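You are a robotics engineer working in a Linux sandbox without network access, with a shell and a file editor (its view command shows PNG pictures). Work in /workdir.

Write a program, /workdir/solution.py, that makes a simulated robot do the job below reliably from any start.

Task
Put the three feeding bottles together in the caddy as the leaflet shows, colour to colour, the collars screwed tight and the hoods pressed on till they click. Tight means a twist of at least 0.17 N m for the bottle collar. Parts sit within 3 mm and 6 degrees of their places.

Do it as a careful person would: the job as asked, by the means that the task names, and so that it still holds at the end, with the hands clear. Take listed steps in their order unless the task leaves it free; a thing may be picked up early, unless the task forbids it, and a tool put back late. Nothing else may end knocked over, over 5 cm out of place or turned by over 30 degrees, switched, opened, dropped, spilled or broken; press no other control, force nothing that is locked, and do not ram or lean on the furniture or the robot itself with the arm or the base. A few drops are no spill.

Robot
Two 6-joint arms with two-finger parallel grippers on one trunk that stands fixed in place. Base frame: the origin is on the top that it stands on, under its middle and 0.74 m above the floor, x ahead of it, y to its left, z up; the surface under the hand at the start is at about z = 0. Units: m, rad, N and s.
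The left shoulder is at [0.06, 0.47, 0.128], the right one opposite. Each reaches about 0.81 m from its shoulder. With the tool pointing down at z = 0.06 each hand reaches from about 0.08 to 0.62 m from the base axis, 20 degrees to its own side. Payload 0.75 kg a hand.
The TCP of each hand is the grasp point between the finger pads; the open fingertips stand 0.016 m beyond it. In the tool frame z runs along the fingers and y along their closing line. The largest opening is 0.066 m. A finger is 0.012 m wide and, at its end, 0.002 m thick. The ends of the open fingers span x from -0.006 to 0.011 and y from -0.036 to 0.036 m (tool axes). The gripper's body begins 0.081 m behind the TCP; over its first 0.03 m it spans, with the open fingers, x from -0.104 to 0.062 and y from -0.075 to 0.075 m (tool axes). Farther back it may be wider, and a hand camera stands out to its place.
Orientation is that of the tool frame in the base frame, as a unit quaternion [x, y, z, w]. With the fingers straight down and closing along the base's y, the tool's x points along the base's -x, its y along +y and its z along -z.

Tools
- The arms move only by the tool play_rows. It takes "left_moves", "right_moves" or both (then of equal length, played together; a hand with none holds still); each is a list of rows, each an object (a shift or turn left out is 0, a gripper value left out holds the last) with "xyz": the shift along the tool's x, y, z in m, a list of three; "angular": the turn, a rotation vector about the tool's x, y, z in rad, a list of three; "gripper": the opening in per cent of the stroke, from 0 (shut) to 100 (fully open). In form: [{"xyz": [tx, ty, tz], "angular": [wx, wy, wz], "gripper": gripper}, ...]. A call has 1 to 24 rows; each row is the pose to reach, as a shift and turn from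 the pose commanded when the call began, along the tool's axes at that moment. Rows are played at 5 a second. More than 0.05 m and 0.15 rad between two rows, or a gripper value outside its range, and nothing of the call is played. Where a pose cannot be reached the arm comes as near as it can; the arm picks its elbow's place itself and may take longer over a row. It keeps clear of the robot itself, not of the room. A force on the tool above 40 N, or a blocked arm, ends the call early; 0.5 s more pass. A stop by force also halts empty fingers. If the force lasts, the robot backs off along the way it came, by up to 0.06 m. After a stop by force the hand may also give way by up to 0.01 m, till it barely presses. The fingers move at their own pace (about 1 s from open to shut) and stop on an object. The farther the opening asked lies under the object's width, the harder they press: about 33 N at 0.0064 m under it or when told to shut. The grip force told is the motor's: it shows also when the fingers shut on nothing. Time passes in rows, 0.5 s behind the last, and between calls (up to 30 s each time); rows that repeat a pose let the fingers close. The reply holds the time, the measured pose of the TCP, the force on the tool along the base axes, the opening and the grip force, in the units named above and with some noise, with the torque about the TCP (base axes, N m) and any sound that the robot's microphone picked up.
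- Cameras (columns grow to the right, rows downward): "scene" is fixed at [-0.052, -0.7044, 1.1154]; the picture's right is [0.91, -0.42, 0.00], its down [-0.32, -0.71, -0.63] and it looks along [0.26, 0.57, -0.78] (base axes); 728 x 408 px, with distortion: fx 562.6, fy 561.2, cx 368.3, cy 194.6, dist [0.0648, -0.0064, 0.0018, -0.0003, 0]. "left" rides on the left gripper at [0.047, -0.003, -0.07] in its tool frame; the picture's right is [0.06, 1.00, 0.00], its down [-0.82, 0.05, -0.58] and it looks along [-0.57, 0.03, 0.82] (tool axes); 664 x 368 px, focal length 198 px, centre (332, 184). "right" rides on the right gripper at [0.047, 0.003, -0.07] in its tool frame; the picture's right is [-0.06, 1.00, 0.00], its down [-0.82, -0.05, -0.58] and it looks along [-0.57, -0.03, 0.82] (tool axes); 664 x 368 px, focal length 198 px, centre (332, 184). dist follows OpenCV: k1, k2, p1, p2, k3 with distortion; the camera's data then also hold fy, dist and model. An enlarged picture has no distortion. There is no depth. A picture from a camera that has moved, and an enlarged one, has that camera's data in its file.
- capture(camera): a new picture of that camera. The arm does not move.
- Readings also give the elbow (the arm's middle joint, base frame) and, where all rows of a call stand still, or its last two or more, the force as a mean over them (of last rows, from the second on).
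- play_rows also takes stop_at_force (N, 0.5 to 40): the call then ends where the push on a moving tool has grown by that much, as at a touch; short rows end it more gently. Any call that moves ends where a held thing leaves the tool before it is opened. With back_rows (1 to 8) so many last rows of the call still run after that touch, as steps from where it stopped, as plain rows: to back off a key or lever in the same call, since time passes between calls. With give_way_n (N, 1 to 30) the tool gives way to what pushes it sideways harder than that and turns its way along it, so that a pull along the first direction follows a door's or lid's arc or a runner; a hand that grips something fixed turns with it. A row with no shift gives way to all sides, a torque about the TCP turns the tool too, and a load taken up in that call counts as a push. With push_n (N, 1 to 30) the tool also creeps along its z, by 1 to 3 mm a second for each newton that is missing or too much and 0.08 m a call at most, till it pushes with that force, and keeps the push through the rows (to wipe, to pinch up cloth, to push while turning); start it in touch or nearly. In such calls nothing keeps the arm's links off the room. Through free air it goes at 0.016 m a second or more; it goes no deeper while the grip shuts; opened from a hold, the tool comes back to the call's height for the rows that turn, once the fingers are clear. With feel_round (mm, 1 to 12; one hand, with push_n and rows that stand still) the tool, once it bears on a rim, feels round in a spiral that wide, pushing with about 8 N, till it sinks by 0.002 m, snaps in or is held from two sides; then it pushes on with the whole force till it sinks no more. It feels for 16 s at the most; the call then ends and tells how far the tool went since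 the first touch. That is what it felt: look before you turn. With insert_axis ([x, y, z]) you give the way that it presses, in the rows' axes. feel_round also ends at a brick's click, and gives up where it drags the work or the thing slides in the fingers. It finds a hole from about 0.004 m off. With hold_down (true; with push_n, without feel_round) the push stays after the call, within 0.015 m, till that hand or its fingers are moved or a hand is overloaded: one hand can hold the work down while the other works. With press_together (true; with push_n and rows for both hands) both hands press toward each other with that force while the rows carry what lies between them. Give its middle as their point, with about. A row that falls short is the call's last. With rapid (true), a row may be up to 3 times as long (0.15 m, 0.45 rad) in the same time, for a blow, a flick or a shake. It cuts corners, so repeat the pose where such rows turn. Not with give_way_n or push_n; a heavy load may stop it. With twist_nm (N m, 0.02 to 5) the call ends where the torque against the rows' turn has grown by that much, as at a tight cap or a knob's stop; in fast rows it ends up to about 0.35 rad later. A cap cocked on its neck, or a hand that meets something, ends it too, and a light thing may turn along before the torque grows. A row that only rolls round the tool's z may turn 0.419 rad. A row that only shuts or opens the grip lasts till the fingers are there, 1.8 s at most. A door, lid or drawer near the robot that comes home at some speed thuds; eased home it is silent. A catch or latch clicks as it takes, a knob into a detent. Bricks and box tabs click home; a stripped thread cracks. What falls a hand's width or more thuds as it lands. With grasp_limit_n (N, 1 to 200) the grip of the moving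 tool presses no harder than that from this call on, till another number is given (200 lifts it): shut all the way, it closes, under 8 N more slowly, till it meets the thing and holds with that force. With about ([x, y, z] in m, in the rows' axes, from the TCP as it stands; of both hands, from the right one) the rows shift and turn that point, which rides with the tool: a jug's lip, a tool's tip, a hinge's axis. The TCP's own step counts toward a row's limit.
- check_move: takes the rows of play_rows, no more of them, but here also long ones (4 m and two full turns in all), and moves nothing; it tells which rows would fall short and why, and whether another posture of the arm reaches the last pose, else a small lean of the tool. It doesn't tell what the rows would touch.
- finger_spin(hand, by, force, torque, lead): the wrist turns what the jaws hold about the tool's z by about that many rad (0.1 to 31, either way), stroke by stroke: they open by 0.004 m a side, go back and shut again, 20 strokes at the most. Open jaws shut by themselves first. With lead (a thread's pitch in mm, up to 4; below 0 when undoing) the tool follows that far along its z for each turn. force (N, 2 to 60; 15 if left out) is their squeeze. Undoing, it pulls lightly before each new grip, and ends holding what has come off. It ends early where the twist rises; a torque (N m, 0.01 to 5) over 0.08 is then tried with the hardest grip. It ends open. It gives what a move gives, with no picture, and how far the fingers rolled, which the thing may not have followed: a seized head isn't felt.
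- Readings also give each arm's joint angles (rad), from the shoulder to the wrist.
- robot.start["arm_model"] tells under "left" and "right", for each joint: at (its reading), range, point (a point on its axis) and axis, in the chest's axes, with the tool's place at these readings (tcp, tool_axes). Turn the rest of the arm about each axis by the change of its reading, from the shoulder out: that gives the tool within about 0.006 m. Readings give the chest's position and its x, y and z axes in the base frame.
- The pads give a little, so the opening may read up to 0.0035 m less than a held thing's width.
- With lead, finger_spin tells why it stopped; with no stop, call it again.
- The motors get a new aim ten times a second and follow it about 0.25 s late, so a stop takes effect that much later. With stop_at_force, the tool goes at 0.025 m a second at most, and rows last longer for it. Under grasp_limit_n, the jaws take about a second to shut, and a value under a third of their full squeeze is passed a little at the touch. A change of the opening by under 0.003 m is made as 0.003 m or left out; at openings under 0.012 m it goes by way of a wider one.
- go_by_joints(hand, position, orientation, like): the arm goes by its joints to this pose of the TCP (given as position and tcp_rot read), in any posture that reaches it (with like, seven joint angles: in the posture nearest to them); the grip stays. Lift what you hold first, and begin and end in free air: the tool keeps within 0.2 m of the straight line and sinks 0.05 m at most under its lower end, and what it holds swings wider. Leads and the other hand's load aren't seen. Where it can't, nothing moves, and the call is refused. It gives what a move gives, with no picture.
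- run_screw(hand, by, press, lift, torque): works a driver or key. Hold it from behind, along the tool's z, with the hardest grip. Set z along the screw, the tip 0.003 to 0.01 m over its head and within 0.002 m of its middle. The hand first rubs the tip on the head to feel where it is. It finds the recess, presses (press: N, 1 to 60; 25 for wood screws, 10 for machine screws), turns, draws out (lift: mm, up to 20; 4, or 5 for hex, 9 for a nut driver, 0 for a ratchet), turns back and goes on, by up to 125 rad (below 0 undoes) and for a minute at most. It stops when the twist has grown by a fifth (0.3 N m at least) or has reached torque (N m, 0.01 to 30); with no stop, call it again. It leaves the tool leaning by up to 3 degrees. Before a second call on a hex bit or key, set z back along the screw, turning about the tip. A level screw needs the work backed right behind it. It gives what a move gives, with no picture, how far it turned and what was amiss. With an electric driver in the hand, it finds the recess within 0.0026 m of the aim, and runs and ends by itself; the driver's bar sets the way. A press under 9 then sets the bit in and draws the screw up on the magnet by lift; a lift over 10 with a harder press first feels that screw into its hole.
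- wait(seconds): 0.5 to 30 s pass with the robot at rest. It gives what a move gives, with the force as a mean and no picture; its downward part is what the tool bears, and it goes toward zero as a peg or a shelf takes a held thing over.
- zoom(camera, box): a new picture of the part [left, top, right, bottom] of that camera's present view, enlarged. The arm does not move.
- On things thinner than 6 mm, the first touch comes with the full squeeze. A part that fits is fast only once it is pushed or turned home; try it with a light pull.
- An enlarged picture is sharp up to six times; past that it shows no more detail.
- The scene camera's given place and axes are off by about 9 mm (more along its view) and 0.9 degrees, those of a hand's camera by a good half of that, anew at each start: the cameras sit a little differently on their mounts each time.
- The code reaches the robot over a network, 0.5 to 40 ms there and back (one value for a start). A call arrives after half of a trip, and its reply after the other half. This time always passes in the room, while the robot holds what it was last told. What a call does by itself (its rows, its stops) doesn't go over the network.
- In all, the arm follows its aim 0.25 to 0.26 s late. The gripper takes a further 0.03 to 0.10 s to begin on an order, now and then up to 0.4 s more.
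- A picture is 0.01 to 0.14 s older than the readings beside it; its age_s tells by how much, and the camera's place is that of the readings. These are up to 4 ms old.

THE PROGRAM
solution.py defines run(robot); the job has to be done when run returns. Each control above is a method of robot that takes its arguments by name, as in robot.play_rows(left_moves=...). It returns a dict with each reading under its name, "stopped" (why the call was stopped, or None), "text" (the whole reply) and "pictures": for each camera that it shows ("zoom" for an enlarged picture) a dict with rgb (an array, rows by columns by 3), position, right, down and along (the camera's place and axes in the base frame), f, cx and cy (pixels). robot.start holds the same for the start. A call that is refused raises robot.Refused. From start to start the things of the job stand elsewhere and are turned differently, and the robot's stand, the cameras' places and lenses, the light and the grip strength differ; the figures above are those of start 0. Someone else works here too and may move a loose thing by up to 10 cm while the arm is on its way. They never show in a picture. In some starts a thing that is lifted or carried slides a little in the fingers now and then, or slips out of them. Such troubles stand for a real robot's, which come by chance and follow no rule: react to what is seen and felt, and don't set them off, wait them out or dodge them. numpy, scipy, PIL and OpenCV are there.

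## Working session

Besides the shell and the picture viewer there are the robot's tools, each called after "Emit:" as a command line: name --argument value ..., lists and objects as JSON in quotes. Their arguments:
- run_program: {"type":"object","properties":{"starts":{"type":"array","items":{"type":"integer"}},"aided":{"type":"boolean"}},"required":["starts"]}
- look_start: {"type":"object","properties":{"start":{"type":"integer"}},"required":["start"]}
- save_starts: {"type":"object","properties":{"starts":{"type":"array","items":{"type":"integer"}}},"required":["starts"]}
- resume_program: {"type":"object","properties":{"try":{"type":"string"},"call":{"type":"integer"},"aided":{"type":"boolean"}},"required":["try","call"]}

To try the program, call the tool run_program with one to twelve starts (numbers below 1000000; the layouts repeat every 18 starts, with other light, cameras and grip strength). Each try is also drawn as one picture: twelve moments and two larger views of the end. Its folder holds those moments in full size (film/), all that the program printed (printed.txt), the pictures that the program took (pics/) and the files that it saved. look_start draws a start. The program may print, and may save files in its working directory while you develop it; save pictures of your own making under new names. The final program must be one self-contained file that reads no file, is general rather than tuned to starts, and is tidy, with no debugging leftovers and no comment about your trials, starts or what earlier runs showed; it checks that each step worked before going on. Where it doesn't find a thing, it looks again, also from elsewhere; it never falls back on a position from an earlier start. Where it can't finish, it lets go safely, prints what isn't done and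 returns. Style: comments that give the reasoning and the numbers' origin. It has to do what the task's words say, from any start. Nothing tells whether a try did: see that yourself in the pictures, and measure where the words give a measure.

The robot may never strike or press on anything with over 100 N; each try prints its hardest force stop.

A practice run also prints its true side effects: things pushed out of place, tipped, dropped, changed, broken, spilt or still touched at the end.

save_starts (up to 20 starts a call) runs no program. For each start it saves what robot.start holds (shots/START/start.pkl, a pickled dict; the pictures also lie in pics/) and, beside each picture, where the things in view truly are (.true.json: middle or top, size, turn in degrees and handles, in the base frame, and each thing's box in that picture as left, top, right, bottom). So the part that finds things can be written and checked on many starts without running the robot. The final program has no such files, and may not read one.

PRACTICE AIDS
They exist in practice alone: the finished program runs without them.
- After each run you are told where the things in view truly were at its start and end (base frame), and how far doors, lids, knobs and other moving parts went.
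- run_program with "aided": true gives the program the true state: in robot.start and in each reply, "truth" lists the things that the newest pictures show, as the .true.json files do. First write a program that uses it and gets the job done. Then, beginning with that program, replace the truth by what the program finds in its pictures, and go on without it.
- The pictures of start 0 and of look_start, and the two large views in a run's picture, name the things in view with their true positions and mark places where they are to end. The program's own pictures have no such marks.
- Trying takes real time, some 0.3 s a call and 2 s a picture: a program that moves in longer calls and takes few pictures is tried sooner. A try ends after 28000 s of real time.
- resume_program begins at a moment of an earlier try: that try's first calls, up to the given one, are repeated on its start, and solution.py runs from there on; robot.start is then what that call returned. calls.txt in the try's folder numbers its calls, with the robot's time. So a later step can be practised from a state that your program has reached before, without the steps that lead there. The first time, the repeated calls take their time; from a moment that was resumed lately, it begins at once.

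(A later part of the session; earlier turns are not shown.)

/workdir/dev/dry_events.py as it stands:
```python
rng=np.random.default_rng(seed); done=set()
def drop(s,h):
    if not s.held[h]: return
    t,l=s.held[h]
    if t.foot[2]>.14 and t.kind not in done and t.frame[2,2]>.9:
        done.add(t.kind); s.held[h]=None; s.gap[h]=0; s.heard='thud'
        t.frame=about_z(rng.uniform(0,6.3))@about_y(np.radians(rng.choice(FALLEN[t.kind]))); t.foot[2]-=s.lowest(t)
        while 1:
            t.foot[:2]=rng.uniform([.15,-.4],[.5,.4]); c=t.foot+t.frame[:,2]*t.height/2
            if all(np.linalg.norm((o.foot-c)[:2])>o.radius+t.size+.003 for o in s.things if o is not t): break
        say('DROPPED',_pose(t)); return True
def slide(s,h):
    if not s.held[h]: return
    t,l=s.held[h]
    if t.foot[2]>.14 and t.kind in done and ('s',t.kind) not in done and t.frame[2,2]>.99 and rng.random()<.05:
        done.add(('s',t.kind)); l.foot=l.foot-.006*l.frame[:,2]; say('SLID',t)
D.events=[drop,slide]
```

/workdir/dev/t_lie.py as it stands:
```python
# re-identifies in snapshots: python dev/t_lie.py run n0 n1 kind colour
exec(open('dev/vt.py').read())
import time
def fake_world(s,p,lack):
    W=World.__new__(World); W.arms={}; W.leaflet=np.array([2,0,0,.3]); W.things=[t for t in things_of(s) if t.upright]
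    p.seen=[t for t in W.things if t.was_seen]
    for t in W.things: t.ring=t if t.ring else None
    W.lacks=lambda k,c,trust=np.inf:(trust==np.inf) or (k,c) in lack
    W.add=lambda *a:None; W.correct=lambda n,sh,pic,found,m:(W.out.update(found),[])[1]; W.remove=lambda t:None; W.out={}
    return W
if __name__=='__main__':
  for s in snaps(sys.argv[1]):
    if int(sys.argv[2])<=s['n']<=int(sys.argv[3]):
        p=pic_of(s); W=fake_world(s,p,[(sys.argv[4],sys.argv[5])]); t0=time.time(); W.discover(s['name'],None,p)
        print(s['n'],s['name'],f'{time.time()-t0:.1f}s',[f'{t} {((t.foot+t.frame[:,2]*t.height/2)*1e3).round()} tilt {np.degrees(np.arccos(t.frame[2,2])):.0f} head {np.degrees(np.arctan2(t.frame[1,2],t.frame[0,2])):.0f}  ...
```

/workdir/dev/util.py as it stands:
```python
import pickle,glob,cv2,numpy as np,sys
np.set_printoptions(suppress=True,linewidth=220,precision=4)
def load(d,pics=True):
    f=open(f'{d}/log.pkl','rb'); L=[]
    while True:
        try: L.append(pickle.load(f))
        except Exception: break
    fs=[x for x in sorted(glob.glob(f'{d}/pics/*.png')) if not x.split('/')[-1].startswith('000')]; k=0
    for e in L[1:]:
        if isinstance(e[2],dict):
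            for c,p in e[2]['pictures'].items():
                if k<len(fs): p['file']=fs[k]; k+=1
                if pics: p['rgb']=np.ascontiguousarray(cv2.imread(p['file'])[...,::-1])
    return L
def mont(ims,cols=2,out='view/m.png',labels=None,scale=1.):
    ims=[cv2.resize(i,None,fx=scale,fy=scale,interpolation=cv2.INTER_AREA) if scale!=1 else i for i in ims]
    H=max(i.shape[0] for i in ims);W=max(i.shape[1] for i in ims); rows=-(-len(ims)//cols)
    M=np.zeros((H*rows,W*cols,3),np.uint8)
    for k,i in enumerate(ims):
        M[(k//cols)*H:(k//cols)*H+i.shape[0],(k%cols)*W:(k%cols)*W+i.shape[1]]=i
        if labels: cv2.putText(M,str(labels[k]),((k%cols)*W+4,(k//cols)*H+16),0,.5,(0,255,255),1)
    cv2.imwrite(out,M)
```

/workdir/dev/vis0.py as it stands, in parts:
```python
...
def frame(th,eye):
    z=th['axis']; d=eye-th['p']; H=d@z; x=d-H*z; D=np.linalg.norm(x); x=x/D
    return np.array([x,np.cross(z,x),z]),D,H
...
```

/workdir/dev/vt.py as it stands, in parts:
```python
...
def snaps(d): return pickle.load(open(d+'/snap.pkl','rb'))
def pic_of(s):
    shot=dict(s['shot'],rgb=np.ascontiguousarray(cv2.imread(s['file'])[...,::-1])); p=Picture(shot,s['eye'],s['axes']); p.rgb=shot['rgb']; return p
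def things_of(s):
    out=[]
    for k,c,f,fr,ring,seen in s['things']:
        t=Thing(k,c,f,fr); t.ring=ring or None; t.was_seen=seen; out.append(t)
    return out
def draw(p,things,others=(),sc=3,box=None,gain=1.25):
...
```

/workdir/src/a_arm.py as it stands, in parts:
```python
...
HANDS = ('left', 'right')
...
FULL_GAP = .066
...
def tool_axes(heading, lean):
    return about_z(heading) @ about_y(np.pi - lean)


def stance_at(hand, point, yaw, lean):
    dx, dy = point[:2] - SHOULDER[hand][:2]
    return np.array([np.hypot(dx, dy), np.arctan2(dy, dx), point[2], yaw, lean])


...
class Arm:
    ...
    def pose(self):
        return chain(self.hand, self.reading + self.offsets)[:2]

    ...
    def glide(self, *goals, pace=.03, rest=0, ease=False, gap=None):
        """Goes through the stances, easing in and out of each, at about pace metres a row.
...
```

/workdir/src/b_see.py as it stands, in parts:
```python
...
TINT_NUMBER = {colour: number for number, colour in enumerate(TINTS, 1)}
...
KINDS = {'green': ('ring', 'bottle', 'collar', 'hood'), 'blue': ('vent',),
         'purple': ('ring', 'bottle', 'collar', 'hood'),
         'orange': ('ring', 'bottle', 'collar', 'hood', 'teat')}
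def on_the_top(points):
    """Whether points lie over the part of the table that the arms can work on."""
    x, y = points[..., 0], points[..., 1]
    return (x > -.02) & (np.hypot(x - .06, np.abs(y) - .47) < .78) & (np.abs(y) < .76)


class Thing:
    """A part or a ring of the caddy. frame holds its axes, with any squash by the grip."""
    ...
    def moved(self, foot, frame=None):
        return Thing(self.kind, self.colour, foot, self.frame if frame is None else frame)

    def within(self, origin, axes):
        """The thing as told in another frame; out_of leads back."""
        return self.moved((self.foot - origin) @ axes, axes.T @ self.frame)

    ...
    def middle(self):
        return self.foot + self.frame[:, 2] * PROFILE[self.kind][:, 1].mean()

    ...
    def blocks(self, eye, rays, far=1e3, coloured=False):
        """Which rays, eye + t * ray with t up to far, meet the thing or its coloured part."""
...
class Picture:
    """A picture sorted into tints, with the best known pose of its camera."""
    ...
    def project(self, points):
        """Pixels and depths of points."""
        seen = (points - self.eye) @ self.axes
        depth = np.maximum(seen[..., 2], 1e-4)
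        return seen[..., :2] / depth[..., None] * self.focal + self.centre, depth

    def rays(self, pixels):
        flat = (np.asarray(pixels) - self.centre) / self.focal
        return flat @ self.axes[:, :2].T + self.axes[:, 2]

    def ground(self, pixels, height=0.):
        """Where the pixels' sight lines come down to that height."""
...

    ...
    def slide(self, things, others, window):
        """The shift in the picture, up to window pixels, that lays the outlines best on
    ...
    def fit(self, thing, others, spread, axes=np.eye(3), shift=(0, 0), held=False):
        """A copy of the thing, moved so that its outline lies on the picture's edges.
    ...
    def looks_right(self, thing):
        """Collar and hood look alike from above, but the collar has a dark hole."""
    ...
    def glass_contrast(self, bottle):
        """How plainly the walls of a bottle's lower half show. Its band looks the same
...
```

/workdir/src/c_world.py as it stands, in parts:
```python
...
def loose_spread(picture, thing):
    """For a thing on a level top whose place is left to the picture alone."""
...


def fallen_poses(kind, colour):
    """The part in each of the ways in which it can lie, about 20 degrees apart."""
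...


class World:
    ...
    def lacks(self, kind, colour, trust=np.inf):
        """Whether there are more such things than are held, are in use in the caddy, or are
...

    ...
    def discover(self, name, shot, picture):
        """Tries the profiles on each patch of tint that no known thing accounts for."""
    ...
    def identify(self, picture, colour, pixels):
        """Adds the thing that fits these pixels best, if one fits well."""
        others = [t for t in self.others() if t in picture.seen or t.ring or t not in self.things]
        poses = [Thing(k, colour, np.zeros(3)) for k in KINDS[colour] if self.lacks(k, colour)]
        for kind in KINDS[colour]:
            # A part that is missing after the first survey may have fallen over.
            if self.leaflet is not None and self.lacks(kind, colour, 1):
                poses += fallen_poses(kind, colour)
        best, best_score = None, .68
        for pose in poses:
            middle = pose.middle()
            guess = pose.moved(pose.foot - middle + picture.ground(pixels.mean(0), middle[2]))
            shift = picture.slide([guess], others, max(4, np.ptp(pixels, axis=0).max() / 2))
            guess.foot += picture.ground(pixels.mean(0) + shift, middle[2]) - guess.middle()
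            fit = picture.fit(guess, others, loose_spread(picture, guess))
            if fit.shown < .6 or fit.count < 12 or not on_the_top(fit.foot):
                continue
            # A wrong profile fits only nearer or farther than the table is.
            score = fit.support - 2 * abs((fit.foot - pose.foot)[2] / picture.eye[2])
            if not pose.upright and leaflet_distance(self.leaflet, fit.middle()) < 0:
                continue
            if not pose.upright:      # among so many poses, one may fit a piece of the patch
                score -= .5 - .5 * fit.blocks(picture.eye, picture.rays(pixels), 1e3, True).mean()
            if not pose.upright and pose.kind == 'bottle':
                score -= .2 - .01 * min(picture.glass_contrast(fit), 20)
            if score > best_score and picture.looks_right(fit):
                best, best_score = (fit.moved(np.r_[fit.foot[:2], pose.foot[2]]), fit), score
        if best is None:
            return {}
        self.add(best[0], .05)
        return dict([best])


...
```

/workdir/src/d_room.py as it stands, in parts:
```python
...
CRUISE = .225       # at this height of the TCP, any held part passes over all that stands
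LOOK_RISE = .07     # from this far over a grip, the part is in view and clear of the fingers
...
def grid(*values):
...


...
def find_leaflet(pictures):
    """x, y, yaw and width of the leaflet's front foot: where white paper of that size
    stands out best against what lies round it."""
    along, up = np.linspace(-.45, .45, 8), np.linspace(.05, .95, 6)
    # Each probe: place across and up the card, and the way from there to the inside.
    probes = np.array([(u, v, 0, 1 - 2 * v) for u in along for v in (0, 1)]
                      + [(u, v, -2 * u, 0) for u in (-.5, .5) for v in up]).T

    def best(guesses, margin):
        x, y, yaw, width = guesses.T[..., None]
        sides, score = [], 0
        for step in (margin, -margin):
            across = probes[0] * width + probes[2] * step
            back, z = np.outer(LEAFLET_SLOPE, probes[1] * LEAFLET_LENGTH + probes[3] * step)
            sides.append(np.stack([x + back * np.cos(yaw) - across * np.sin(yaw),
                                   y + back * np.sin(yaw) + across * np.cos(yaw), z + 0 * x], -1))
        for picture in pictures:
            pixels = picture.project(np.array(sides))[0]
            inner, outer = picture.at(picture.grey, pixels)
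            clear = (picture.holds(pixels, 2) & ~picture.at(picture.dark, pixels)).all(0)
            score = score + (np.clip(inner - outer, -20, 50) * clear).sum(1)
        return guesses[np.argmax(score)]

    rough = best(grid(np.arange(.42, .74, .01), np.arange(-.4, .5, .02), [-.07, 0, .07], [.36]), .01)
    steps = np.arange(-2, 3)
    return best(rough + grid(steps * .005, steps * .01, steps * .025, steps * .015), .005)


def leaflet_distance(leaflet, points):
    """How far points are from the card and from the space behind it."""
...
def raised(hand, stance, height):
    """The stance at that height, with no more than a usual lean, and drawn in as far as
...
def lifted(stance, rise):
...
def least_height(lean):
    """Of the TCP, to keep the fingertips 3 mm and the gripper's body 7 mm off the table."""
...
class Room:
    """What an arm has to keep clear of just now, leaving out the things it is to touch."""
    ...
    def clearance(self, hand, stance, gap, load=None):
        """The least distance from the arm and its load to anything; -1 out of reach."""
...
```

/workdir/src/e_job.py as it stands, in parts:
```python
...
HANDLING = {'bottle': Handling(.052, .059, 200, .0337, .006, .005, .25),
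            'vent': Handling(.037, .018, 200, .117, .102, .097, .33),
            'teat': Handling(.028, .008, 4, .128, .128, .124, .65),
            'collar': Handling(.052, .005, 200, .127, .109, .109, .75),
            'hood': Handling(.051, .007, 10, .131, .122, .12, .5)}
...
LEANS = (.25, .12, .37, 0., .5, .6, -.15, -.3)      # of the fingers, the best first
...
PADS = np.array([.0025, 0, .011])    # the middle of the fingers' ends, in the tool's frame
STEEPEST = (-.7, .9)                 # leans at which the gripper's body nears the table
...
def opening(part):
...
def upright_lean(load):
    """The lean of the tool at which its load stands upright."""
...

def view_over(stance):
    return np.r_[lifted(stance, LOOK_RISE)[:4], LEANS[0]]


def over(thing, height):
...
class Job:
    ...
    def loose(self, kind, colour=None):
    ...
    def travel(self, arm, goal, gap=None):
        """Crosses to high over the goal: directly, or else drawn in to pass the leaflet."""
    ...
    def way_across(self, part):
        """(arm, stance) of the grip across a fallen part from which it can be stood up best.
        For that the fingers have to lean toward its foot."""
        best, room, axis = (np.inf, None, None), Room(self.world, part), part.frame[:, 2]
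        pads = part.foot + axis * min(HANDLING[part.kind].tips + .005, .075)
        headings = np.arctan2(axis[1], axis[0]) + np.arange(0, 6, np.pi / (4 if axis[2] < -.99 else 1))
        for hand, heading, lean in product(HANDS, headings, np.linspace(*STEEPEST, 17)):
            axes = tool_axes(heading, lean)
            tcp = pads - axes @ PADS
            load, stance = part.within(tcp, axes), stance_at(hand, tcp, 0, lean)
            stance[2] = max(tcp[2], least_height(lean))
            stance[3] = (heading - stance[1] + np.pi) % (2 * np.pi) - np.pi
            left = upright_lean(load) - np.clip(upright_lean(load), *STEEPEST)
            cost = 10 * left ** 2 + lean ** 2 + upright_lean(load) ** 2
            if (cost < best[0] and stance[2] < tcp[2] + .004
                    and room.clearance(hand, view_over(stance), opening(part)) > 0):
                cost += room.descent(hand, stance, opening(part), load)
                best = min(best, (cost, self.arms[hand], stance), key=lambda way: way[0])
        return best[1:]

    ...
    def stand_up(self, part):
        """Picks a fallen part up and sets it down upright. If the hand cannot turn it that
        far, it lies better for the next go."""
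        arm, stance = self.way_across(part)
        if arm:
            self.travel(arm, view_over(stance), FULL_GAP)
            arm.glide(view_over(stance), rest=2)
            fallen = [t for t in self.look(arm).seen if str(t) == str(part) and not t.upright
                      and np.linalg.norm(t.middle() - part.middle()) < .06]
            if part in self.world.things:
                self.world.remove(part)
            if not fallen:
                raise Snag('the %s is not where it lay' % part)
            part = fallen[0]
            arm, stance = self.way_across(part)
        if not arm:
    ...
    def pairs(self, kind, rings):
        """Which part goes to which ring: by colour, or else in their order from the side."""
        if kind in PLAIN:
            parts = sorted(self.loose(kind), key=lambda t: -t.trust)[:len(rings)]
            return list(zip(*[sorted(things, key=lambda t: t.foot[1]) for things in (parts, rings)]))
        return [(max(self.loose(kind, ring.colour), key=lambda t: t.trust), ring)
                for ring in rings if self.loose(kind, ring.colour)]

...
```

```bash
cd /workdir; cat > /tmp/d1.py <<'E'
exec(open('dev/vt.py').read())
S={s['n']:s for s in snaps('runs/020_start31')}
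s=S[89]; p=pic_of(s)
far=[t for t in things_of(S[86]) if not t.upright][0]
others=[t for t in things_of(s) if t.upright]
for sp in (loose_spread(p,far),):
    sh=p.slide([far],others,20); f=p.fit(far,others,sp,shift=sh); print(sh,f.shown,f.support,f.count,f.foot-far.foot)
im=draw(p,[f],others,sc=2); cv2.imwrite('view/m.png',im)
patch=(p.tint==TINT_NUMBER['purple']).astype(np.uint8)
c,l,st,m=cv2.connectedComponentsWithStats(patch); print(st[st[:,4]>25],m[st[:,4]>25])
E
python /tmp/d1.py
```

```text
[0 0] 0.8818181818181818 0.8865979381443299 86 [-0.0002 -0.0008  0.0028]
[[     0      0    664    368 235693]
 [   285     39    112    133   7586]
 [   319    239     34     27    806]
 [   419    293     28     10    208]] [[331.1361 185.8541]
 [340.9151  99.3558]
 [335.66   252.0323]
 [432.6538 297.1731]]
```

View /workdir/view/m.png

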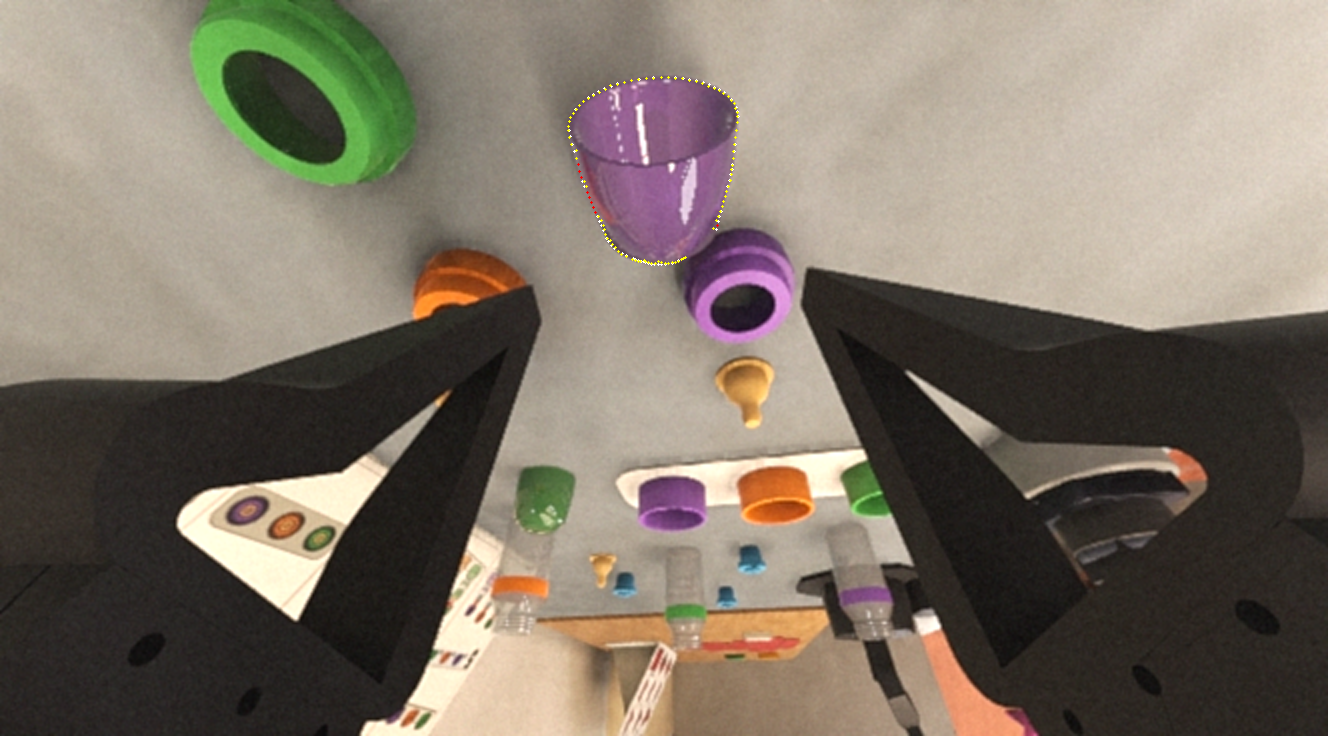

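```bash
cd /workdir; python - <<'E'
import re
p='src/c_world.py'; s=open(p).read()
s=s.replace("""        poses = [Thing(k, colour, np.zeros(3)) for k in KINDS[colour] if self.lacks(k, colour)]
""","""        poses = [Thing(k, colour, np.zeros(3)) for k in KINDS[colour] if self.lacks(k, colour)]
        poses += [t for t in self.things if t.colour == colour and not t.upright]
""")
open(p,'w').write(s)
p='dev/t_lie.py'; s=open(p).read()
s=s.replace("W.leaflet=np.array([2,0,0,.3]); W.things=[t for t in things_of(s) if t.upright]\n    p.seen=[t for t in W.things if t.was_seen]","W.leaflet=s['leaflet']; W.things=[t for t in things_of(s) if t.upright]\n    p.seen=[t for t in W.things if t.was_seen]; W.things+=prev")
s=s.replace("def fake_world(s,p,lack):","def fake_world(s,p,lack,prev=[]):")
s=s.replace("  for s in snaps(sys.argv[1]):","  prev=[]\n  for s in snaps(sys.argv[1]):").replace("sys.argv[5])]);","sys.argv[5])],prev);").replace("        print(s['n']","        prev=[t for t in W.out if not t.upright] or prev\n        print(s['n']")
open(p,'w').write(s)
E
python dev/t_lie.py runs/020_start31 80 90 hood purple; grep -n "FALLEN.*bottle\|way_across.*bottle" runs/020_start3[46]/log.txt | cut -c1-220 | head -30
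```

```text
80 scene 3.1s ['purple hood [ 304. -298.   25.] tilt 91 head 88 sup 0.93 n 26']
84 right 2.3s []
86 right 2.5s ['purple hood [ 289. -271.   24.] tilt 99 head 83 sup 0.98 n 86']
89 right 1.4s []
runs/020_start34/log.txt:35:  #50 look z=0.279 seen 7/18 FALLEN green bottle[281 480 26] tilt 90 head 78
runs/020_start34/log.txt:40:  #56 look z=0.300 seen 13/18 FALLEN green bottle[281 479 26] tilt 90 head 77
runs/020_start34/log.txt:41:  #58 look z=0.299 seen 13/18 FALLEN green bottle[282 479 26] tilt 90 head 77
runs/020_start34/log.txt:55:  #78 way_across green bottle[282 481 26] tilt 90 head 77 -> left [0.227 0.119 0.033 1.226 -0.700]
runs/020_start34/log.txt:56:  #81 look z=0.103 seen 1/18 FALLEN green bottle[290 517 26] tilt 90 head -103
runs/020_start34/log.txt:57:  #81 way_across green bottle[290 517 26] tilt 90 head -103 -> left [0.229 0.146 0.035 1.202 0.800]
runs/020_start36/log.txt:69:  #97 look z=0.280 seen 10/18 FALLEN green bottle[236 384 26] tilt 90 head -154
runs/020_start36/log.txt:72:  #101 look z=0.300 seen 15/18 FALLEN green bottle[236 384 26] tilt 90 head -154
runs/020_start36/log.txt:77:  #110 look z=0.280 seen 9/18 FALLEN green bottle[241 374 26] tilt 90 head -159
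runs/020_start36/log.txt:82:  #116 look z=0.298 seen 11/18 FALLEN green bottle[237 382 26] tilt 90 head -149
runs/020_start36/log.txt:87:  #123 way_across green bottle[236 383 26] tilt 90 head -154 -> left [0.186 -0.530 0.033 -2.166 -0.700]
runs/020_start36/log.txt:88:  #127 look z=0.104 seen 4/18 FALLEN green bottle[201 367 26] tilt 90 head 26
runs/020_start36/log.txt:89:  #127 way_across green bottle[201 367 26] tilt 90 head 26 -> left [0.183 -0.549 0.033 0.998 -0.700]
```

```bash
cd /workdir; cat > /tmp/d1.py <<'E'
exec(open('dev/t_lie.py').read().split("if __name__")[0])
S={s['n']:s for s in snaps('runs/020_start31')}
s=S[89]; p=pic_of(s)
far=[t for t in things_of(S[86]) if not t.upright]
W=fake_world(s,p,[('hood','purple')],far)
f0=Picture.fit
def fit(self,thing,*a,**k):
    r=f0(self,thing,*a,**k)
    if thing.colour=='purple' and r.support>.5: print(thing,thing.frame[:,2].round(2),thing.middle().round(3),round(r.shown,2),round(r.support,2),r.count)
    return r
Picture.fit=fit
i0=World.identify
def ident(self,pic,c,px): print('ident',c,len(px),px.mean(0),np.ptp(px,axis=0)); return i0(self,pic,c,px)
World.identify=ident
W.discover('right',None,p); print(W.out)
E
python /tmp/d1.py
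```

```text
ident orange 269 [230.7621 140.5948] [56 36]
ident orange 173 [142.8035 262.341 ] [17 13]
ident orange 28 [230.9286 280.0357] [6 6]
ident orange 269 [306.5576 314.2454] [66 19]
ident purple 201 [328.3731  80.0199] [79 91]
purple hood [-0.7  -0.7  -0.16] [ 0.282 -0.284  0.023] 0.91 0.51 59
{}
```

```bash
cd /workdir; python - <<'E'
p='src/c_world.py'; s=open(p).read()
old=s[s.index("            middle = pose.middle()\n"):s.index("            fit = picture.fit(guess, others, loose_spread(picture, guess))")]
new="""            guess, level = pose.moved(pose.foot), pose.middle()[2]
            guess.foot += picture.ground(pixels.mean(0), level) - guess.middle()
            for window in (max(4, np.ptp(pixels, axis=0).max() / 2), 8):
                pixel = picture.project(guess.middle())[0] + picture.slide([guess], others, window)
                guess.foot += picture.ground(pixel, level) - guess.middle()
"""
s=s.replace(old,new); open(p,'w').write(s)
E
python /tmp/d1.py;  python dev/t_lie.py runs/020_start31 84 84 hood purple; python dev/t_lie.py runs/020_start34 44 90 bottle green;  ls runs/020*/snap.pkl
```

```text
ident orange 269 [230.7621 140.5948] [56 36]
ident orange 173 [142.8035 262.341 ] [17 13]
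ident orange 28 [230.9286 280.0357] [6 6]
ident orange 269 [306.5576 314.2454] [66 19]
ident purple 201 [328.3731  80.0199] [79 91]
purple hood [ 0.38  0.92 -0.02] [ 0.292 -0.269  0.025] 0.9 0.6 62
purple hood [ 0.    1.   -0.02] [ 0.287 -0.269  0.025] 0.87 0.69 70
purple hood [ 0.38  0.91 -0.16] [ 0.293 -0.268  0.023] 0.89 0.89 87
purple hood [ 0.    0.99 -0.16] [ 0.289 -0.263  0.023] 0.88 0.88 85
purple hood [-0.7  -0.7  -0.16] [ 0.281 -0.283  0.023] 0.91 0.5 59
purple hood [ 0.66  0.   -0.75] [ 0.302 -0.281  0.022] 0.98 0.55 48
purple hood [ 0.61  0.25 -0.75] [ 0.302 -0.277  0.022] 0.99 0.52 46
{<__main__.Thing object at 0x7f36a43a5cc0>: <__main__.Thing object at 0x7f36a43a5b20>}
84 right 3.8s ['purple hood [ 289. -272.   24.] tilt 99 head 84 sup 0.96 n 94']
50 left 2.1s ['green bottle [281. 478.  26.] tilt 90 head 77 sup 0.93 n 26']
52 left 0.3s []
54 left 0.7s []
56 left 0.8s ['green bottle [280. 477.  26.] tilt 90 head 77 sup 0.95 n 21']
58 left 1.0s ['green bottle [282. 479.  26.] tilt 90 head 77 sup 0.97 n 39']
60 left 0.6s []
62 left 0.8s []
65 right 0.7s []
67 right 0.2s []
69 right 0.8s []
71 right 0.7s []
73 right 0.3s []
75 right 0.1s []
77 right 1.2s []
78 scene 1.4s ['green bottle [289. 475.  26.] tilt 90 head 77 sup 1.00 n 24']
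81 left 0.6s ['green bottle [281. 478.  26.] tilt 90 head 77 sup 0.98 n 59']
runs/020_start30/snap.pkl
runs/020_start31/snap.pkl
runs/020_start33/snap.pkl
runs/020_start34/snap.pkl
runs/020_start35/snap.pkl
runs/020_start36/snap.pkl
runs/020_start37/snap.pkl
```

```bash
cd /workdir; grep -n "poses" src/c_world.py; cat dev/t_lie.py | sed -n 4,9p; python dev/t_lie.py runs/020_start36 123 127 bottle green
```

```text
18:def fallen_poses(kind, colour):
252:        poses = [Thing(k, colour, np.zeros(3)) for k in KINDS[colour] if self.lacks(k, colour)]
253:        poses += [t for t in self.things if t.colour == colour and not t.upright]
257:                poses += fallen_poses(kind, colour)
259:        for pose in poses:
272:            if not pose.upright:      # among so many poses, one may fit a piece of the patch
def fake_world(s,p,lack,prev=[]):
    W=World.__new__(World); W.arms={}; W.leaflet=s['leaflet']; W.things=[t for t in things_of(s) if t.upright]
    p.seen=[t for t in W.things if t.was_seen]; W.things+=prev
    for t in W.things: t.ring=t if t.ring else None
    W.lacks=lambda k,c,trust=np.inf:(trust==np.inf) or (k,c) in lack
    W.add=lambda *a:None; W.correct=lambda n,sh,pic,found,m:(W.out.update(found),[])[1]; W.remove=lambda t:None; W.out={}
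123 scene 1.6s ['green bottle [234. 371.  26.] tilt 90 head -154 sup 1.00 n 20']
127 left 1.3s ['green bottle [237. 384.  26.] tilt 90 head -154 sup 0.98 n 57']
```

```bash
cd /workdir; sed -i "s/if thing.colour=='purple' and r.support>.5: print/if thing.colour=='purple' and abs(thing.frame[0,2]-.1)<.05: print/" /tmp/d1.py; echo "print([(str(t),t.frame[:,2],t.foot,t.middle()) for t in far])" >> /tmp/d1.py; python /tmp/d1.py
```

```text
ident orange 269 [230.7621 140.5948] [56 36]
ident orange 173 [142.8035 262.341 ] [17 13]
ident orange 28 [230.9286 280.0357] [6 6]
ident orange 269 [306.5576 314.2454] [66 19]
ident purple 201 [328.3731  80.0199] [79 91]
purple hood [ 0.1   0.98 -0.16] [ 0.286 -0.266  0.023] 0.85 0 0
{<__main__.Thing object at 0x7fe4db295cc0>: <__main__.Thing object at 0x7fe4db295b20>}
[('purple hood', array([ 0.1029,  0.9823, -0.1564]), array([ 0.287 , -0.295 ,  0.0273]), array([ 0.29  , -0.266 ,  0.0227]))]
```

```bash
cd /workdir; python - <<'E'
p='src/c_world.py'; s=open(p).read()
old=s[s.index("        poses += [t for t in self.things if t.colour == colour and not t.upright]\n"):s.index("        if best is None:\n            return {}")]
new='''        for kind in KINDS[colour]:
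            # A part that is missing after the first survey may have fallen over.
            if self.leaflet is not None and self.lacks(kind, colour, 1):
                poses += fallen_poses(kind, colour)
        for pose in poses:
            level = pose.middle()[2]
            pose.foot += picture.ground(pixels.mean(0), level) - pose.middle()
            for window in (max(4, np.ptp(pixels, axis=0).max() / 2), 8):
                pixel = picture.project(pose.middle())[0] + picture.slide([pose], others, window)
                pose.foot += picture.ground(pixel, level) - pose.middle()
        best, best_score = None, .68
        for pose in poses + [t for t in self.things if t.colour == colour and not t.upright]:
            fit = picture.fit(pose, others, loose_spread(picture, pose))
            if fit.shown < .6 or fit.count < 12 or not on_the_top(fit.foot):
                continue
            # A wrong profile fits only nearer or farther than the table is.
            score = fit.support - 2 * abs((fit.foot - pose.foot)[2] / picture.eye[2])
            if not pose.upright:
                # Among so many poses, one may fit a piece of the patch, or a print on the leaflet.
                score -= .5 - .5 * fit.blocks(picture.eye, picture.rays(pixels), 1e3, True).mean()
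                score -= leaflet_distance(self.leaflet, fit.middle()) < 0
                if pose.kind == 'bottle':
                    score -= .2 - .01 * min(picture.glass_contrast(fit), 20)
            if score > best_score and picture.looks_right(fit):
                best, best_score = (fit.moved(np.r_[fit.foot[:2], pose.foot[2]]), fit), score
'''
s=s.replace(old,new); open(p,'w').write(s)
E
python /tmp/d1.py; python dev/t_lie.py runs/020_start31 80 89 hood purple; grep -n "no way\|way_across.*None" runs/020_start*/log.txt | cut -c1-200 | awk '{k=$1; sub(/:.*/,"",k); if(c[k]++<4) print}'
```

```text
ident orange 269 [230.7621 140.5948] [56 36]
ident orange 173 [142.8035 262.341 ] [17 13]
ident orange 28 [230.9286 280.0357] [6 6]
ident orange 269 [306.5576 314.2454] [66 19]
ident purple 201 [328.3731  80.0199] [79 91]
purple hood [ 0.1   0.98 -0.16] [ 0.29  -0.266  0.023] 0.88 0.89 86
{<__main__.Thing object at 0x7f4a1e495a50>: <__main__.Thing object at 0x7f4a1e495b20>}
[('purple hood', array([ 0.1029,  0.9823, -0.1564]), array([ 0.287 , -0.295 ,  0.0273]), array([ 0.29  , -0.266 ,  0.0227]))]
80 scene 2.6s ['purple hood [ 304. -298.   25.] tilt 91 head 90 sup 0.93 n 26']
84 right 3.0s ['purple hood [ 289. -272.   24.] tilt 99 head 84 sup 0.96 n 94']
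86 right 2.2s ['purple hood [ 289. -271.   24.] tilt 99 head 84 sup 0.94 n 83']
89 right 2.3s ['purple hood [ 289. -272.   24.] tilt 99 head 82 sup 0.89 n 87']
runs/020_start30/log.txt:54:  #81 way_across teat[838 -334 11] tilt 113 head -85 -> None None
runs/020_start30/log.txt:55:#81 SNAG in stand_up: there is no way to the fallen teat
runs/020_start30/log.txt:56:drill snag there is no way to the fallen teat
runs/020_start30/log.txt:155:  #214 way_across teat[649 110 11] tilt 113 head -41 -> None None
runs/020_start31/log.txt:392:  #453 way_across green hood[410 21 24] tilt 99 head 128 -> None None
runs/020_start32/log.txt:171:  #237 way_across teat[714 -125 11] tilt 113 head -3 -> None None
runs/020_start32/log.txt:172:#237 SNAG in stand_up: there is no way to the fallen teat
runs/020_start32/log.txt:173:drill snag there is no way to the fallen teat
runs/020_start33/log.txt:87:  #121 way_across teat[763 332 11] tilt 113 head 53 -> None None
runs/020_start33/log.txt:88:#121 SNAG in stand_up: there is no way to the fallen teat
runs/020_start33/log.txt:89:drill snag there is no way to the fallen teat
runs/020_start33/log.txt:91:  #121 way_across teat[673 355 11] tilt 113 head 66 -> None None
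runs/020_start35/log.txt:55:  #77 way_across purple bottle[465 33 26] tilt 90 head -67 -> None None
runs/020_start35/log.txt:71:  #98 way_across purple bottle[464 32 26] tilt 90 head -67 -> None None
runs/020_start35/log.txt:88:  #119 way_across purple bottle[464 35 26] tilt 90 head -67 -> None None
runs/020_start35/log.txt:91:#119 SNAG in stand_up: there is no way to the fallen purple bottle
runs/020_start36/log.txt:133:  #190 way_across vent[603 410 17] tilt 76 head -119 -> None None
runs/020_start36/log.txt:134:#190 SNAG in stand_up: there is no way to the fallen vent
runs/020_start36/log.txt:135:drill snag there is no way to the fallen vent
```

```bash
cd /workdir; cat dev/state.py; cat > /tmp/d2.py <<'E'
exec(open('dev/vt.py').read())
from types import SimpleNamespace as NS
def job_of(s):
    J=Job.__new__(Job); W=World.__new__(World); J.world=W; W.leaflet=s['leaflet']; W.things=things_of(s)
    J.arms=W.arms={h:NS(hand=h,shunned=[],load=None) for h in HANDS}; return J
def why(J,part):
    room=Room(J.world,part); axis=part.frame[:,2]
    pads = part.foot + axis * min(HANDLING[part.kind].tips + .005, .075)
    for hand in HANDS:
      for heading in np.arctan2(axis[1], axis[0])+np.array([0,np.pi]):
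        o=[]
        for lean in np.linspace(*STEEPEST,17):
            axes = tool_axes(heading, lean); tcp = pads - axes @ PADS
            load, stance = part.within(tcp, axes), stance_at(hand, tcp, 0, lean)
            stance[2] = max(tcp[2], least_height(lean)); stance[3] = (heading - stance[1] + np.pi) % (2 * np.pi) - np.pi
            left = upright_lean(load) - np.clip(upright_lean(load), *STEEPEST)
            c=[room.clearance(hand,s,opening(part)) for s in (stance,lifted(stance,.035),lifted(stance,.07),view_over(stance),raised(hand,stance,CRUISE))]
            o.append('H' if stance[2]>=tcp[2]+.004 else 'R%d'%np.argmin(c) if min(c)==-1 else f'{min(c)*1e3:.0f}@{np.argmin(c)}')
        print('  ',hand,f'r {stance[0]:.2f} yaw {stance[3]:.2f}',' '.join(o))
if __name__=='__main__':
  for run,n in ((35,77),(36,190),(30,214)):
    s=[s for s in snaps(f'runs/020_start{run}') if s['n']<=n][-1]; J=job_of(s); print(run,n,'leaflet',s['leaflet'].round(2))
    for t in J.world.things:
        if not t.upright:
            print(t,t.middle().round(3),t.frame[:,2].round(2),J.way_across(t)[1],[(str(o),round(np.linalg.norm((o.foot-t.middle())[:2]),3)) for o in J.world.things if o is not t and np.linalg.norm((o.foot-t.middle())[:2])<.13]); why(J,t)
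E
python /tmp/d2.py
```

```text
# ---- development: job state as plain data ----
def dump_state(J):
    W=J.world; T=W.things
    th=[dict(kind=t.kind,colour=t.colour,foot=t.foot.copy(),frame=t.frame.copy(),trust=t.trust,fast=t.fast,turn=t.turn,stack=[T.index(x) for x in t.stack],ring=T.index(t.ring) if t.ring else None) for t in T]
    return dict(things=th,state=W.state.copy(),cov=W.covariance.copy(),leaflet=W.leaflet,mounts=W.mounts,cmd={h:a.command for h,a in J.arms.items()},surveys=J.surveys)
def load_state(J,S):
    W=J.world; W.things=T=[Thing(t['kind'],t['colour'],t['foot'],t['frame']) for t in S['things']]
    for t,d in zip(T,S['things']): t.trust,t.fast,t.turn=d['trust'],d['fast'],d['turn']; t.stack=[T[i] for i in d['stack']]; t.ring=None if d['ring'] is None else T[d['ring']]
    W.adopt(S['state'],S['cov']); W.leaflet=S['leaflet']; W.mounts=S['mounts']; J.surveys=S['surveys']
    for h,a in J.arms.items(): a.command=S['cmd'][h]
35 77 leaflet [0.63 0.06 0.02 0.38]
purple bottle [0.473 0.015 0.026] [ 0.39 -0.92  0.  ] None [('teat', np.float64(0.096)), ('purple hood', np.float64(0.08)), ('teat', np.float64(0.078)), ('purple collar', np.float64(0.062))]
   left r 0.60 yaw -0.35 R0 R0 R0 R0 R0 R0 R0 R0 R1 -3@0 -3@0 -2@0 -1@0 -1@0 -2@0 -4@0 R0
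   left r 0.61 yaw 2.80 R3 R3 R3 R3 R3 R3 R1 R0 R0 R0 R0 R0 R0 R0 R0 R0 R0
   right r 0.65 yaw -2.06 R1 R0 R0 R0 R0 R0 R0 R0 R0 R0 R0 R0 R0 R0 R0 R0 R0
   right r 0.64 yaw 1.10 R0 R0 R0 R0 R0 R0 R0 R0 R0 R0 R0 R0 R0 R0 R1 R2 R3
36 190 leaflet [ 0.62  0.15 -0.02  0.36]
vent [0.6   0.406 0.018] [-0.47 -0.85  0.24] [ 0.5405 -0.1358  0.0271 -1.9378 -0.5   ] []
   left r 0.55 yaw -1.96 11@0 13@0 14@0 14@0 15@0 14@0 15@0 15@0 14@0 20@0 17@0 R2 R2 R0 R0 R0 R0
   left r 0.54 yaw 1.20 R0 R0 R1 R2 15@0 17@0 16@0 13@0 16@0 14@0 14@0 13@0 12@0 11@0 11@0 10@0 8@0
   right r 1.03 yaw -3.09 R0 R0 R0 R0 R0 R0 R0 R0 R0 R0 R0 R0 R0 R0 R0 R0 R0
   right r 1.02 yaw 0.05 R0 R0 R0 R0 R0 R0 R0 R0 R0 R0 R0 R0 R0 R0 R0 R0 R0
30 214 leaflet [0.61 0.1  0.   0.36]
teat [0.648 0.111 0.012] [ 0.69 -0.61 -0.39] None [('teat', np.float64(0.055))]
   left r 0.68 yaw -0.18 R0 R0 R0 R0 R0 R0 R0 R0 R0 R0 R0 R0 R2 R3 R3 R3 R3
   left r 0.69 yaw 2.97 R3 R1 R0 R0 R0 R0 R0 R0 R0 R0 R0 R0 R0 R0 R0 R0 R0
   right r 0.83 yaw -1.52 R0 R0 R0 R0 R0 R0 R0 R0 R0 R0 R0 R0 R0 R0 R0 R0 R0
   right r 0.83 yaw 1.64 R0 R0 R0 R0 R0 R0 R0 R0 R0 R0 R0 R0 R0 R0 R0 R0 R0
teat [0.579 0.126 0.012] [-0.92  0.04 -0.39] None [('orange collar', np.float64(0.116)), ('teat', np.float64(0.058))]
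   left r 0.63 yaw -2.61 R3 R3 R3 R3 R3 R1 R0 R0 R0 R0 R0 R0 R0 R0 R0 R0 R0
   left r 0.62 yaw 0.55 R0 R0 R0 R0 R0 R0 R0 R0 R0 R0 R3 R3 R3 R3 R3 R3 R3
   right r 0.80 yaw 2.26 R0 R0 R0 R0 R0 R0 R0 R0 R0 R0 R0 R0 R0 R0 R0 R0 R0
   right r 0.79 yaw -0.90 R0 R0 R0 R0 R0 R0 R0 R0 R0 R0 R0 R0 R0 R0 R0 R0 R0
teat [ 0.669 -0.042  0.012] [ 0.05 -0.92 -0.39] None []
   left r 0.79 yaw -0.83 R0 R0 R0 R0 R0 R0 R0 R0 R0 R0 R0 R0 R0 R0 R0 R0 R0
   left r 0.80 yaw 2.33 R0 R0 R0 R0 R0 R0 R0 R0 R0 R0 R0 R0 R0 R0 R0 R0 R0
   right r 0.75 yaw -2.14 R0 R0 R0 R0 R0 R0 R0 R0 R0 R0 R0 R0 R0 R0 R0 R0 R0
   right r 0.74 yaw 1.02 R0 R0 R0 R0 R0 R0 R0 R0 R0 R0 R0 R0 R0 R0 R0 R0 R0
```

```bash
cd /workdir; python - <<'E'
p='src/e_job.py'; s=open(p).read()
s=s.replace('''def view_over(stance):
    return np.r_[lifted(stance, LOOK_RISE)[:4], LEANS[0]]
''','''def view_over(hand, stance):
    return raised(hand, np.r_[stance[:4], LEANS[0]], stance[2] + LOOK_RISE)
''')
s=s.replace("room.clearance(hand, view_over(stance), opening(part))","room.clearance(hand, view_over(hand, stance), opening(part))")
s=s.replace('''            self.travel(arm, view_over(stance), FULL_GAP)
            arm.glide(view_over(stance), rest=2)
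''','''            view = view_over(arm.hand, stance)
            self.travel(arm, view, FULL_GAP)
            arm.glide(view, rest=2)
''')
s=s.replace('''        headings = np.arctan2(axis[1], axis[0]) + np.arange(0, 6, np.pi / (4 if axis[2] < -.99 else 1))
''','''        count = 8 if axis[2] < -.99 else 2       # upside down, it can be taken from any side
        headings = np.arctan2(axis[1], axis[0]) + np.arange(count) * 2 * np.pi / count
''')
s=s.replace('''            parts = sorted(self.loose(kind), key=lambda t: -t.trust)[:len(rings)]
            return list(zip(*[sorted(things, key=lambda t: t.foot[1]) for things in (parts, rings)]))
''','''            parts = sorted(self.loose(kind), key=lambda t: -t.trust)[:len(rings)]
            return list(zip(*[sorted(row, key=lambda t: t.foot[1]) for row in (parts, rings)]))
''')
open(p,'w').write(s)
p='src/d_room.py'; s=open(p).read()
s=s.replace('''    rough = best(grid(np.arange(.42, .74, .01), np.arange(-.4, .5, .02), [-.07, 0, .07], [.36]), .01)
    steps = np.arange(-2, 3)
''','''    places = grid(np.arange(.42, .74, .01), np.arange(-.4, .5, .02), [-.07, 0, .07], [.36])
    rough, steps = best(places, .01), np.arange(-2, 3)
''')
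open(p,'w').write(s)
E
sed -i 's/view_over(stance)/view_over(hand,stance)/' /tmp/d2.py; python /tmp/d2.py | grep -v "^   "; sed -n 55,95p runs/020_start35/log.txt | cut -c1-200; dev/mk.sh
```

```text
35 77 leaflet [0.63 0.06 0.02 0.38]
purple bottle [0.473 0.015 0.026] [ 0.39 -0.92  0.  ] None [('teat', np.float64(0.096)), ('purple hood', np.float64(0.08)), ('teat', np.float64(0.078)), ('purple collar', np.float64(0.062))]
36 190 leaflet [ 0.62  0.15 -0.02  0.36]
vent [0.6   0.406 0.018] [-0.47 -0.85  0.24] [ 0.5405 -0.1358  0.0271 -1.9378 -0.5   ] []
30 214 leaflet [0.61 0.1  0.   0.36]
teat [0.648 0.111 0.012] [ 0.69 -0.61 -0.39] None [('teat', np.float64(0.055))]
teat [0.579 0.126 0.012] [-0.92  0.04 -0.39] [ 0.6199 -0.5877  0.0225 -2.5955 -0.4   ] [('orange collar', np.float64(0.116)), ('teat', np.float64(0.058))]
teat [ 0.669 -0.042  0.012] [ 0.05 -0.92 -0.39] None []
  #77 way_across purple bottle[465 33 26] tilt 90 head -67 -> None None
#77 t=141.2 MOVE_ASIDE purple collar[0.413 0.031 0.000]
#77 t=141.2 MOVE_ASIDE teat[0.420 -0.041 0.000]
#77 t=141.2 TAKE right teat[0.420 -0.041 0.000] [0.56 0.87 0.02 0.00 0.25]
  #80 look z=0.227 seen 13/18 | teat T[417 -44 0] y161 t0 e[2 2 0] FALLEN purple bottle[465 33 26] tilt 90 head -67
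  #82 look z=0.096 seen 9/19 | teat T[417 -44 0] y161 t0 e[2 2 0] FALLEN purple bottle[464 33 26] tilt 90 head -67
  #86 grip 4 p [420.3 -41.7 25.0] gap 0.0245 F [-6.0, -6.0, 0.4] M [0.09, -0.1, -0.02]
  #87 look z=0.025 seen 2/18
  #87 MEASURE n=111 scale [1.   1.   0.87]
#87 t=167.8 SET_DOWN right ('left', 'right')
  #88 way_down upright lean 0.25 -> [0.413 1.376 0.024 0.000 0.249] at [140 -65 24]
  #90 look z=0.223 seen 9/18
  #95 release at [141.3 -64.8 -0.5]
  #96 grip 0.053 p [140.7 -64.2 24.6] gap 0.0535 F [-0.3, 2.8, 0.2] M [-0.36, 0.01, 0.06]
  #98 look z=0.226 seen 13/19 | teat T[139 -66 0] y-171 t0 e[3 -1 0]
#98 t=186.8 STAND_UP purple bottle[0.442 0.084 0.026]
  #98 way_across purple bottle[464 32 26] tilt 90 head -67 -> None None
#98 t=186.8 MOVE_ASIDE purple collar[0.413 0.030 0.000]
#98 t=186.8 MOVE_ASIDE purple hood[0.552 0.021 0.000]
#98 t=186.8 MOVE_ASIDE teat[0.467 0.110 0.000]
#98 t=186.8 TAKE left teat[0.467 0.110 0.000] [0.54 -0.72 0.02 -0.80 0.25]
  #103 look z=0.224 seen 12/19 | teat T[466 107 0] y6 t0 e[1 3 0] FALLEN purple bottle[464 34 26] tilt 90 head -67
  #105 look z=0.095 seen 9/19 | teat T[466 107 0] y6 t0 e[1 3 0] FALLEN purple bottle[464 35 26] tilt 90 head -67
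  #107 grip 4 p [467.8 109.8 25.4] gap 0.0236 F [3.2, -2.0, 0.0] M [0.1, 0.11, 0.02]
  #108 look z=0.026 seen 4/18
  #108 MEASURE n=107 scale [1.   1.   0.85]
#108 t=216.7 SET_DOWN left ('left', 'right')
  #109 way_down upright lean 0.25 -> [0.510 -1.292 0.026 0.000 0.252] at [200 -20 26]
  #111 look z=0.225 seen 8/18
  #116 release at [200.8 -21.4 0.7]
  #117 grip 0.053 p [199.9 -20.6 26.9] gap 0.0535 F [2.3, -9.5, -0.5] M [0.2, 0.1, 0.04]
  #119 look z=0.225 seen 8/19 | teat T[199 -21 0] y20 t0 e[2 0 0]
#119 t=235.9 STAND_UP purple bottle[0.442 0.087 0.026]
  #119 way_across purple bottle[464 35 26] tilt 90 head -67 -> None None
#119 t=235.9 MOVE_ASIDE purple collar[0.413 0.030 0.000]
#119 t=235.9 MOVE_ASIDE purple hood[0.552 0.021 0.000]
#119 SNAG in stand_up: there is no way to the fallen purple bottle
drill snag there is no way to the fallen purple bottle
#119 DRILL result bottle after 3 goes; missing [('bottle', 'purple')]
#119 t=235.9 TAKE left vent[0.425 0.188 0.000] [0.46 -0.66 0.03 0.00 0.25]
  #121 look z=0.225 seen 9/18 | vent T[425 186 0] y-9 t0 e[-0 2 0] FALLEN purple bottle[464 34 26] tilt 90 head -66
 1688 total
```

```bash
cd /workdir; (timeout 560 python dev/dry.py 3 x > /tmp/dry3.log 2>&1 &) ; timeout 560 python dev/dry.py 4 x > /tmp/dry4.log 2>&1; tail -15 /tmp/dry4.log | cut -c1-200; tail -15 /tmp/dry3.log | cut -c1-200
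```

```text
trying again: the purple bottle is not where it lay
trying again: the purple bottle is out of reach
trying again: the purple bottle is not where it stood
trying again: the purple bottle is not where it stood
trying again: the purple bottle is out of reach
trying again: the move ended early: what it held left the tool
trying again: the move ended early: what it held left the tool
trying again: the teat has slid in the fingers
trying again: the move ended early: what it held left the tool
trying again: the move ended early: what it held left the tool
not done on the purple bottle: bottle, vent, teat, collar, hood
t 1152 calls 548 pics 265 cpu 371
green ring ['green bottle[-1.  1.  5.]', 'vent[-2.  1. 97.]', 'teat[ -2.   1. 124.]', 'green collar[ -5.   6. 105.]', 'green hood[-13.  13.   0.]']
orange ring ['vent[-1.  1. 97.]', 'teat[ -1.   1. 124.]', 'orange bottle[-1.  1.  5.]', 'orange collar[ -3.   7. 105.]', 'orange hood[ -8.  13. 120.]']
purple ring []
trying again: the move ended early: what it held left the tool
trying again: the orange bottle has slid in the fingers
trying again: the move ended early: what it held left the tool
trying again: the vent has slid in the fingers
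trying again: the move ended early: what it held left the tool
trying again: the move ended early: what it held left the tool
trying again: the fingers did not get the purple collar
trying again: the green collar has slid in the fingers
trying again: the move ended early: what it held left the tool
not done on the purple bottle: collar, hood
t 1347 calls 635 pics 316 cpu 324
green ring ['green bottle[-1.  1.  5.]', 'teat[ -1.   1. 124.]', 'vent[-1.  1. 97.]', 'green collar[ -5.   6. 105.]', 'green hood[-12.  13.   0.]']
orange ring ['vent[-1.  1. 97.]', 'orange bottle[-1.  1.  5.]', 'teat[ -1.   1. 124.]', 'orange collar[ -4.   6. 105.]', 'orange hood[-10.  -1. 120.]']
purple ring ['purple bottle[-1.  1.  5.]', 'vent[-1.  1. 97.]', 'teat[ -0.   0. 124.]', 'purple collar[-3. -4. 26.]']
```

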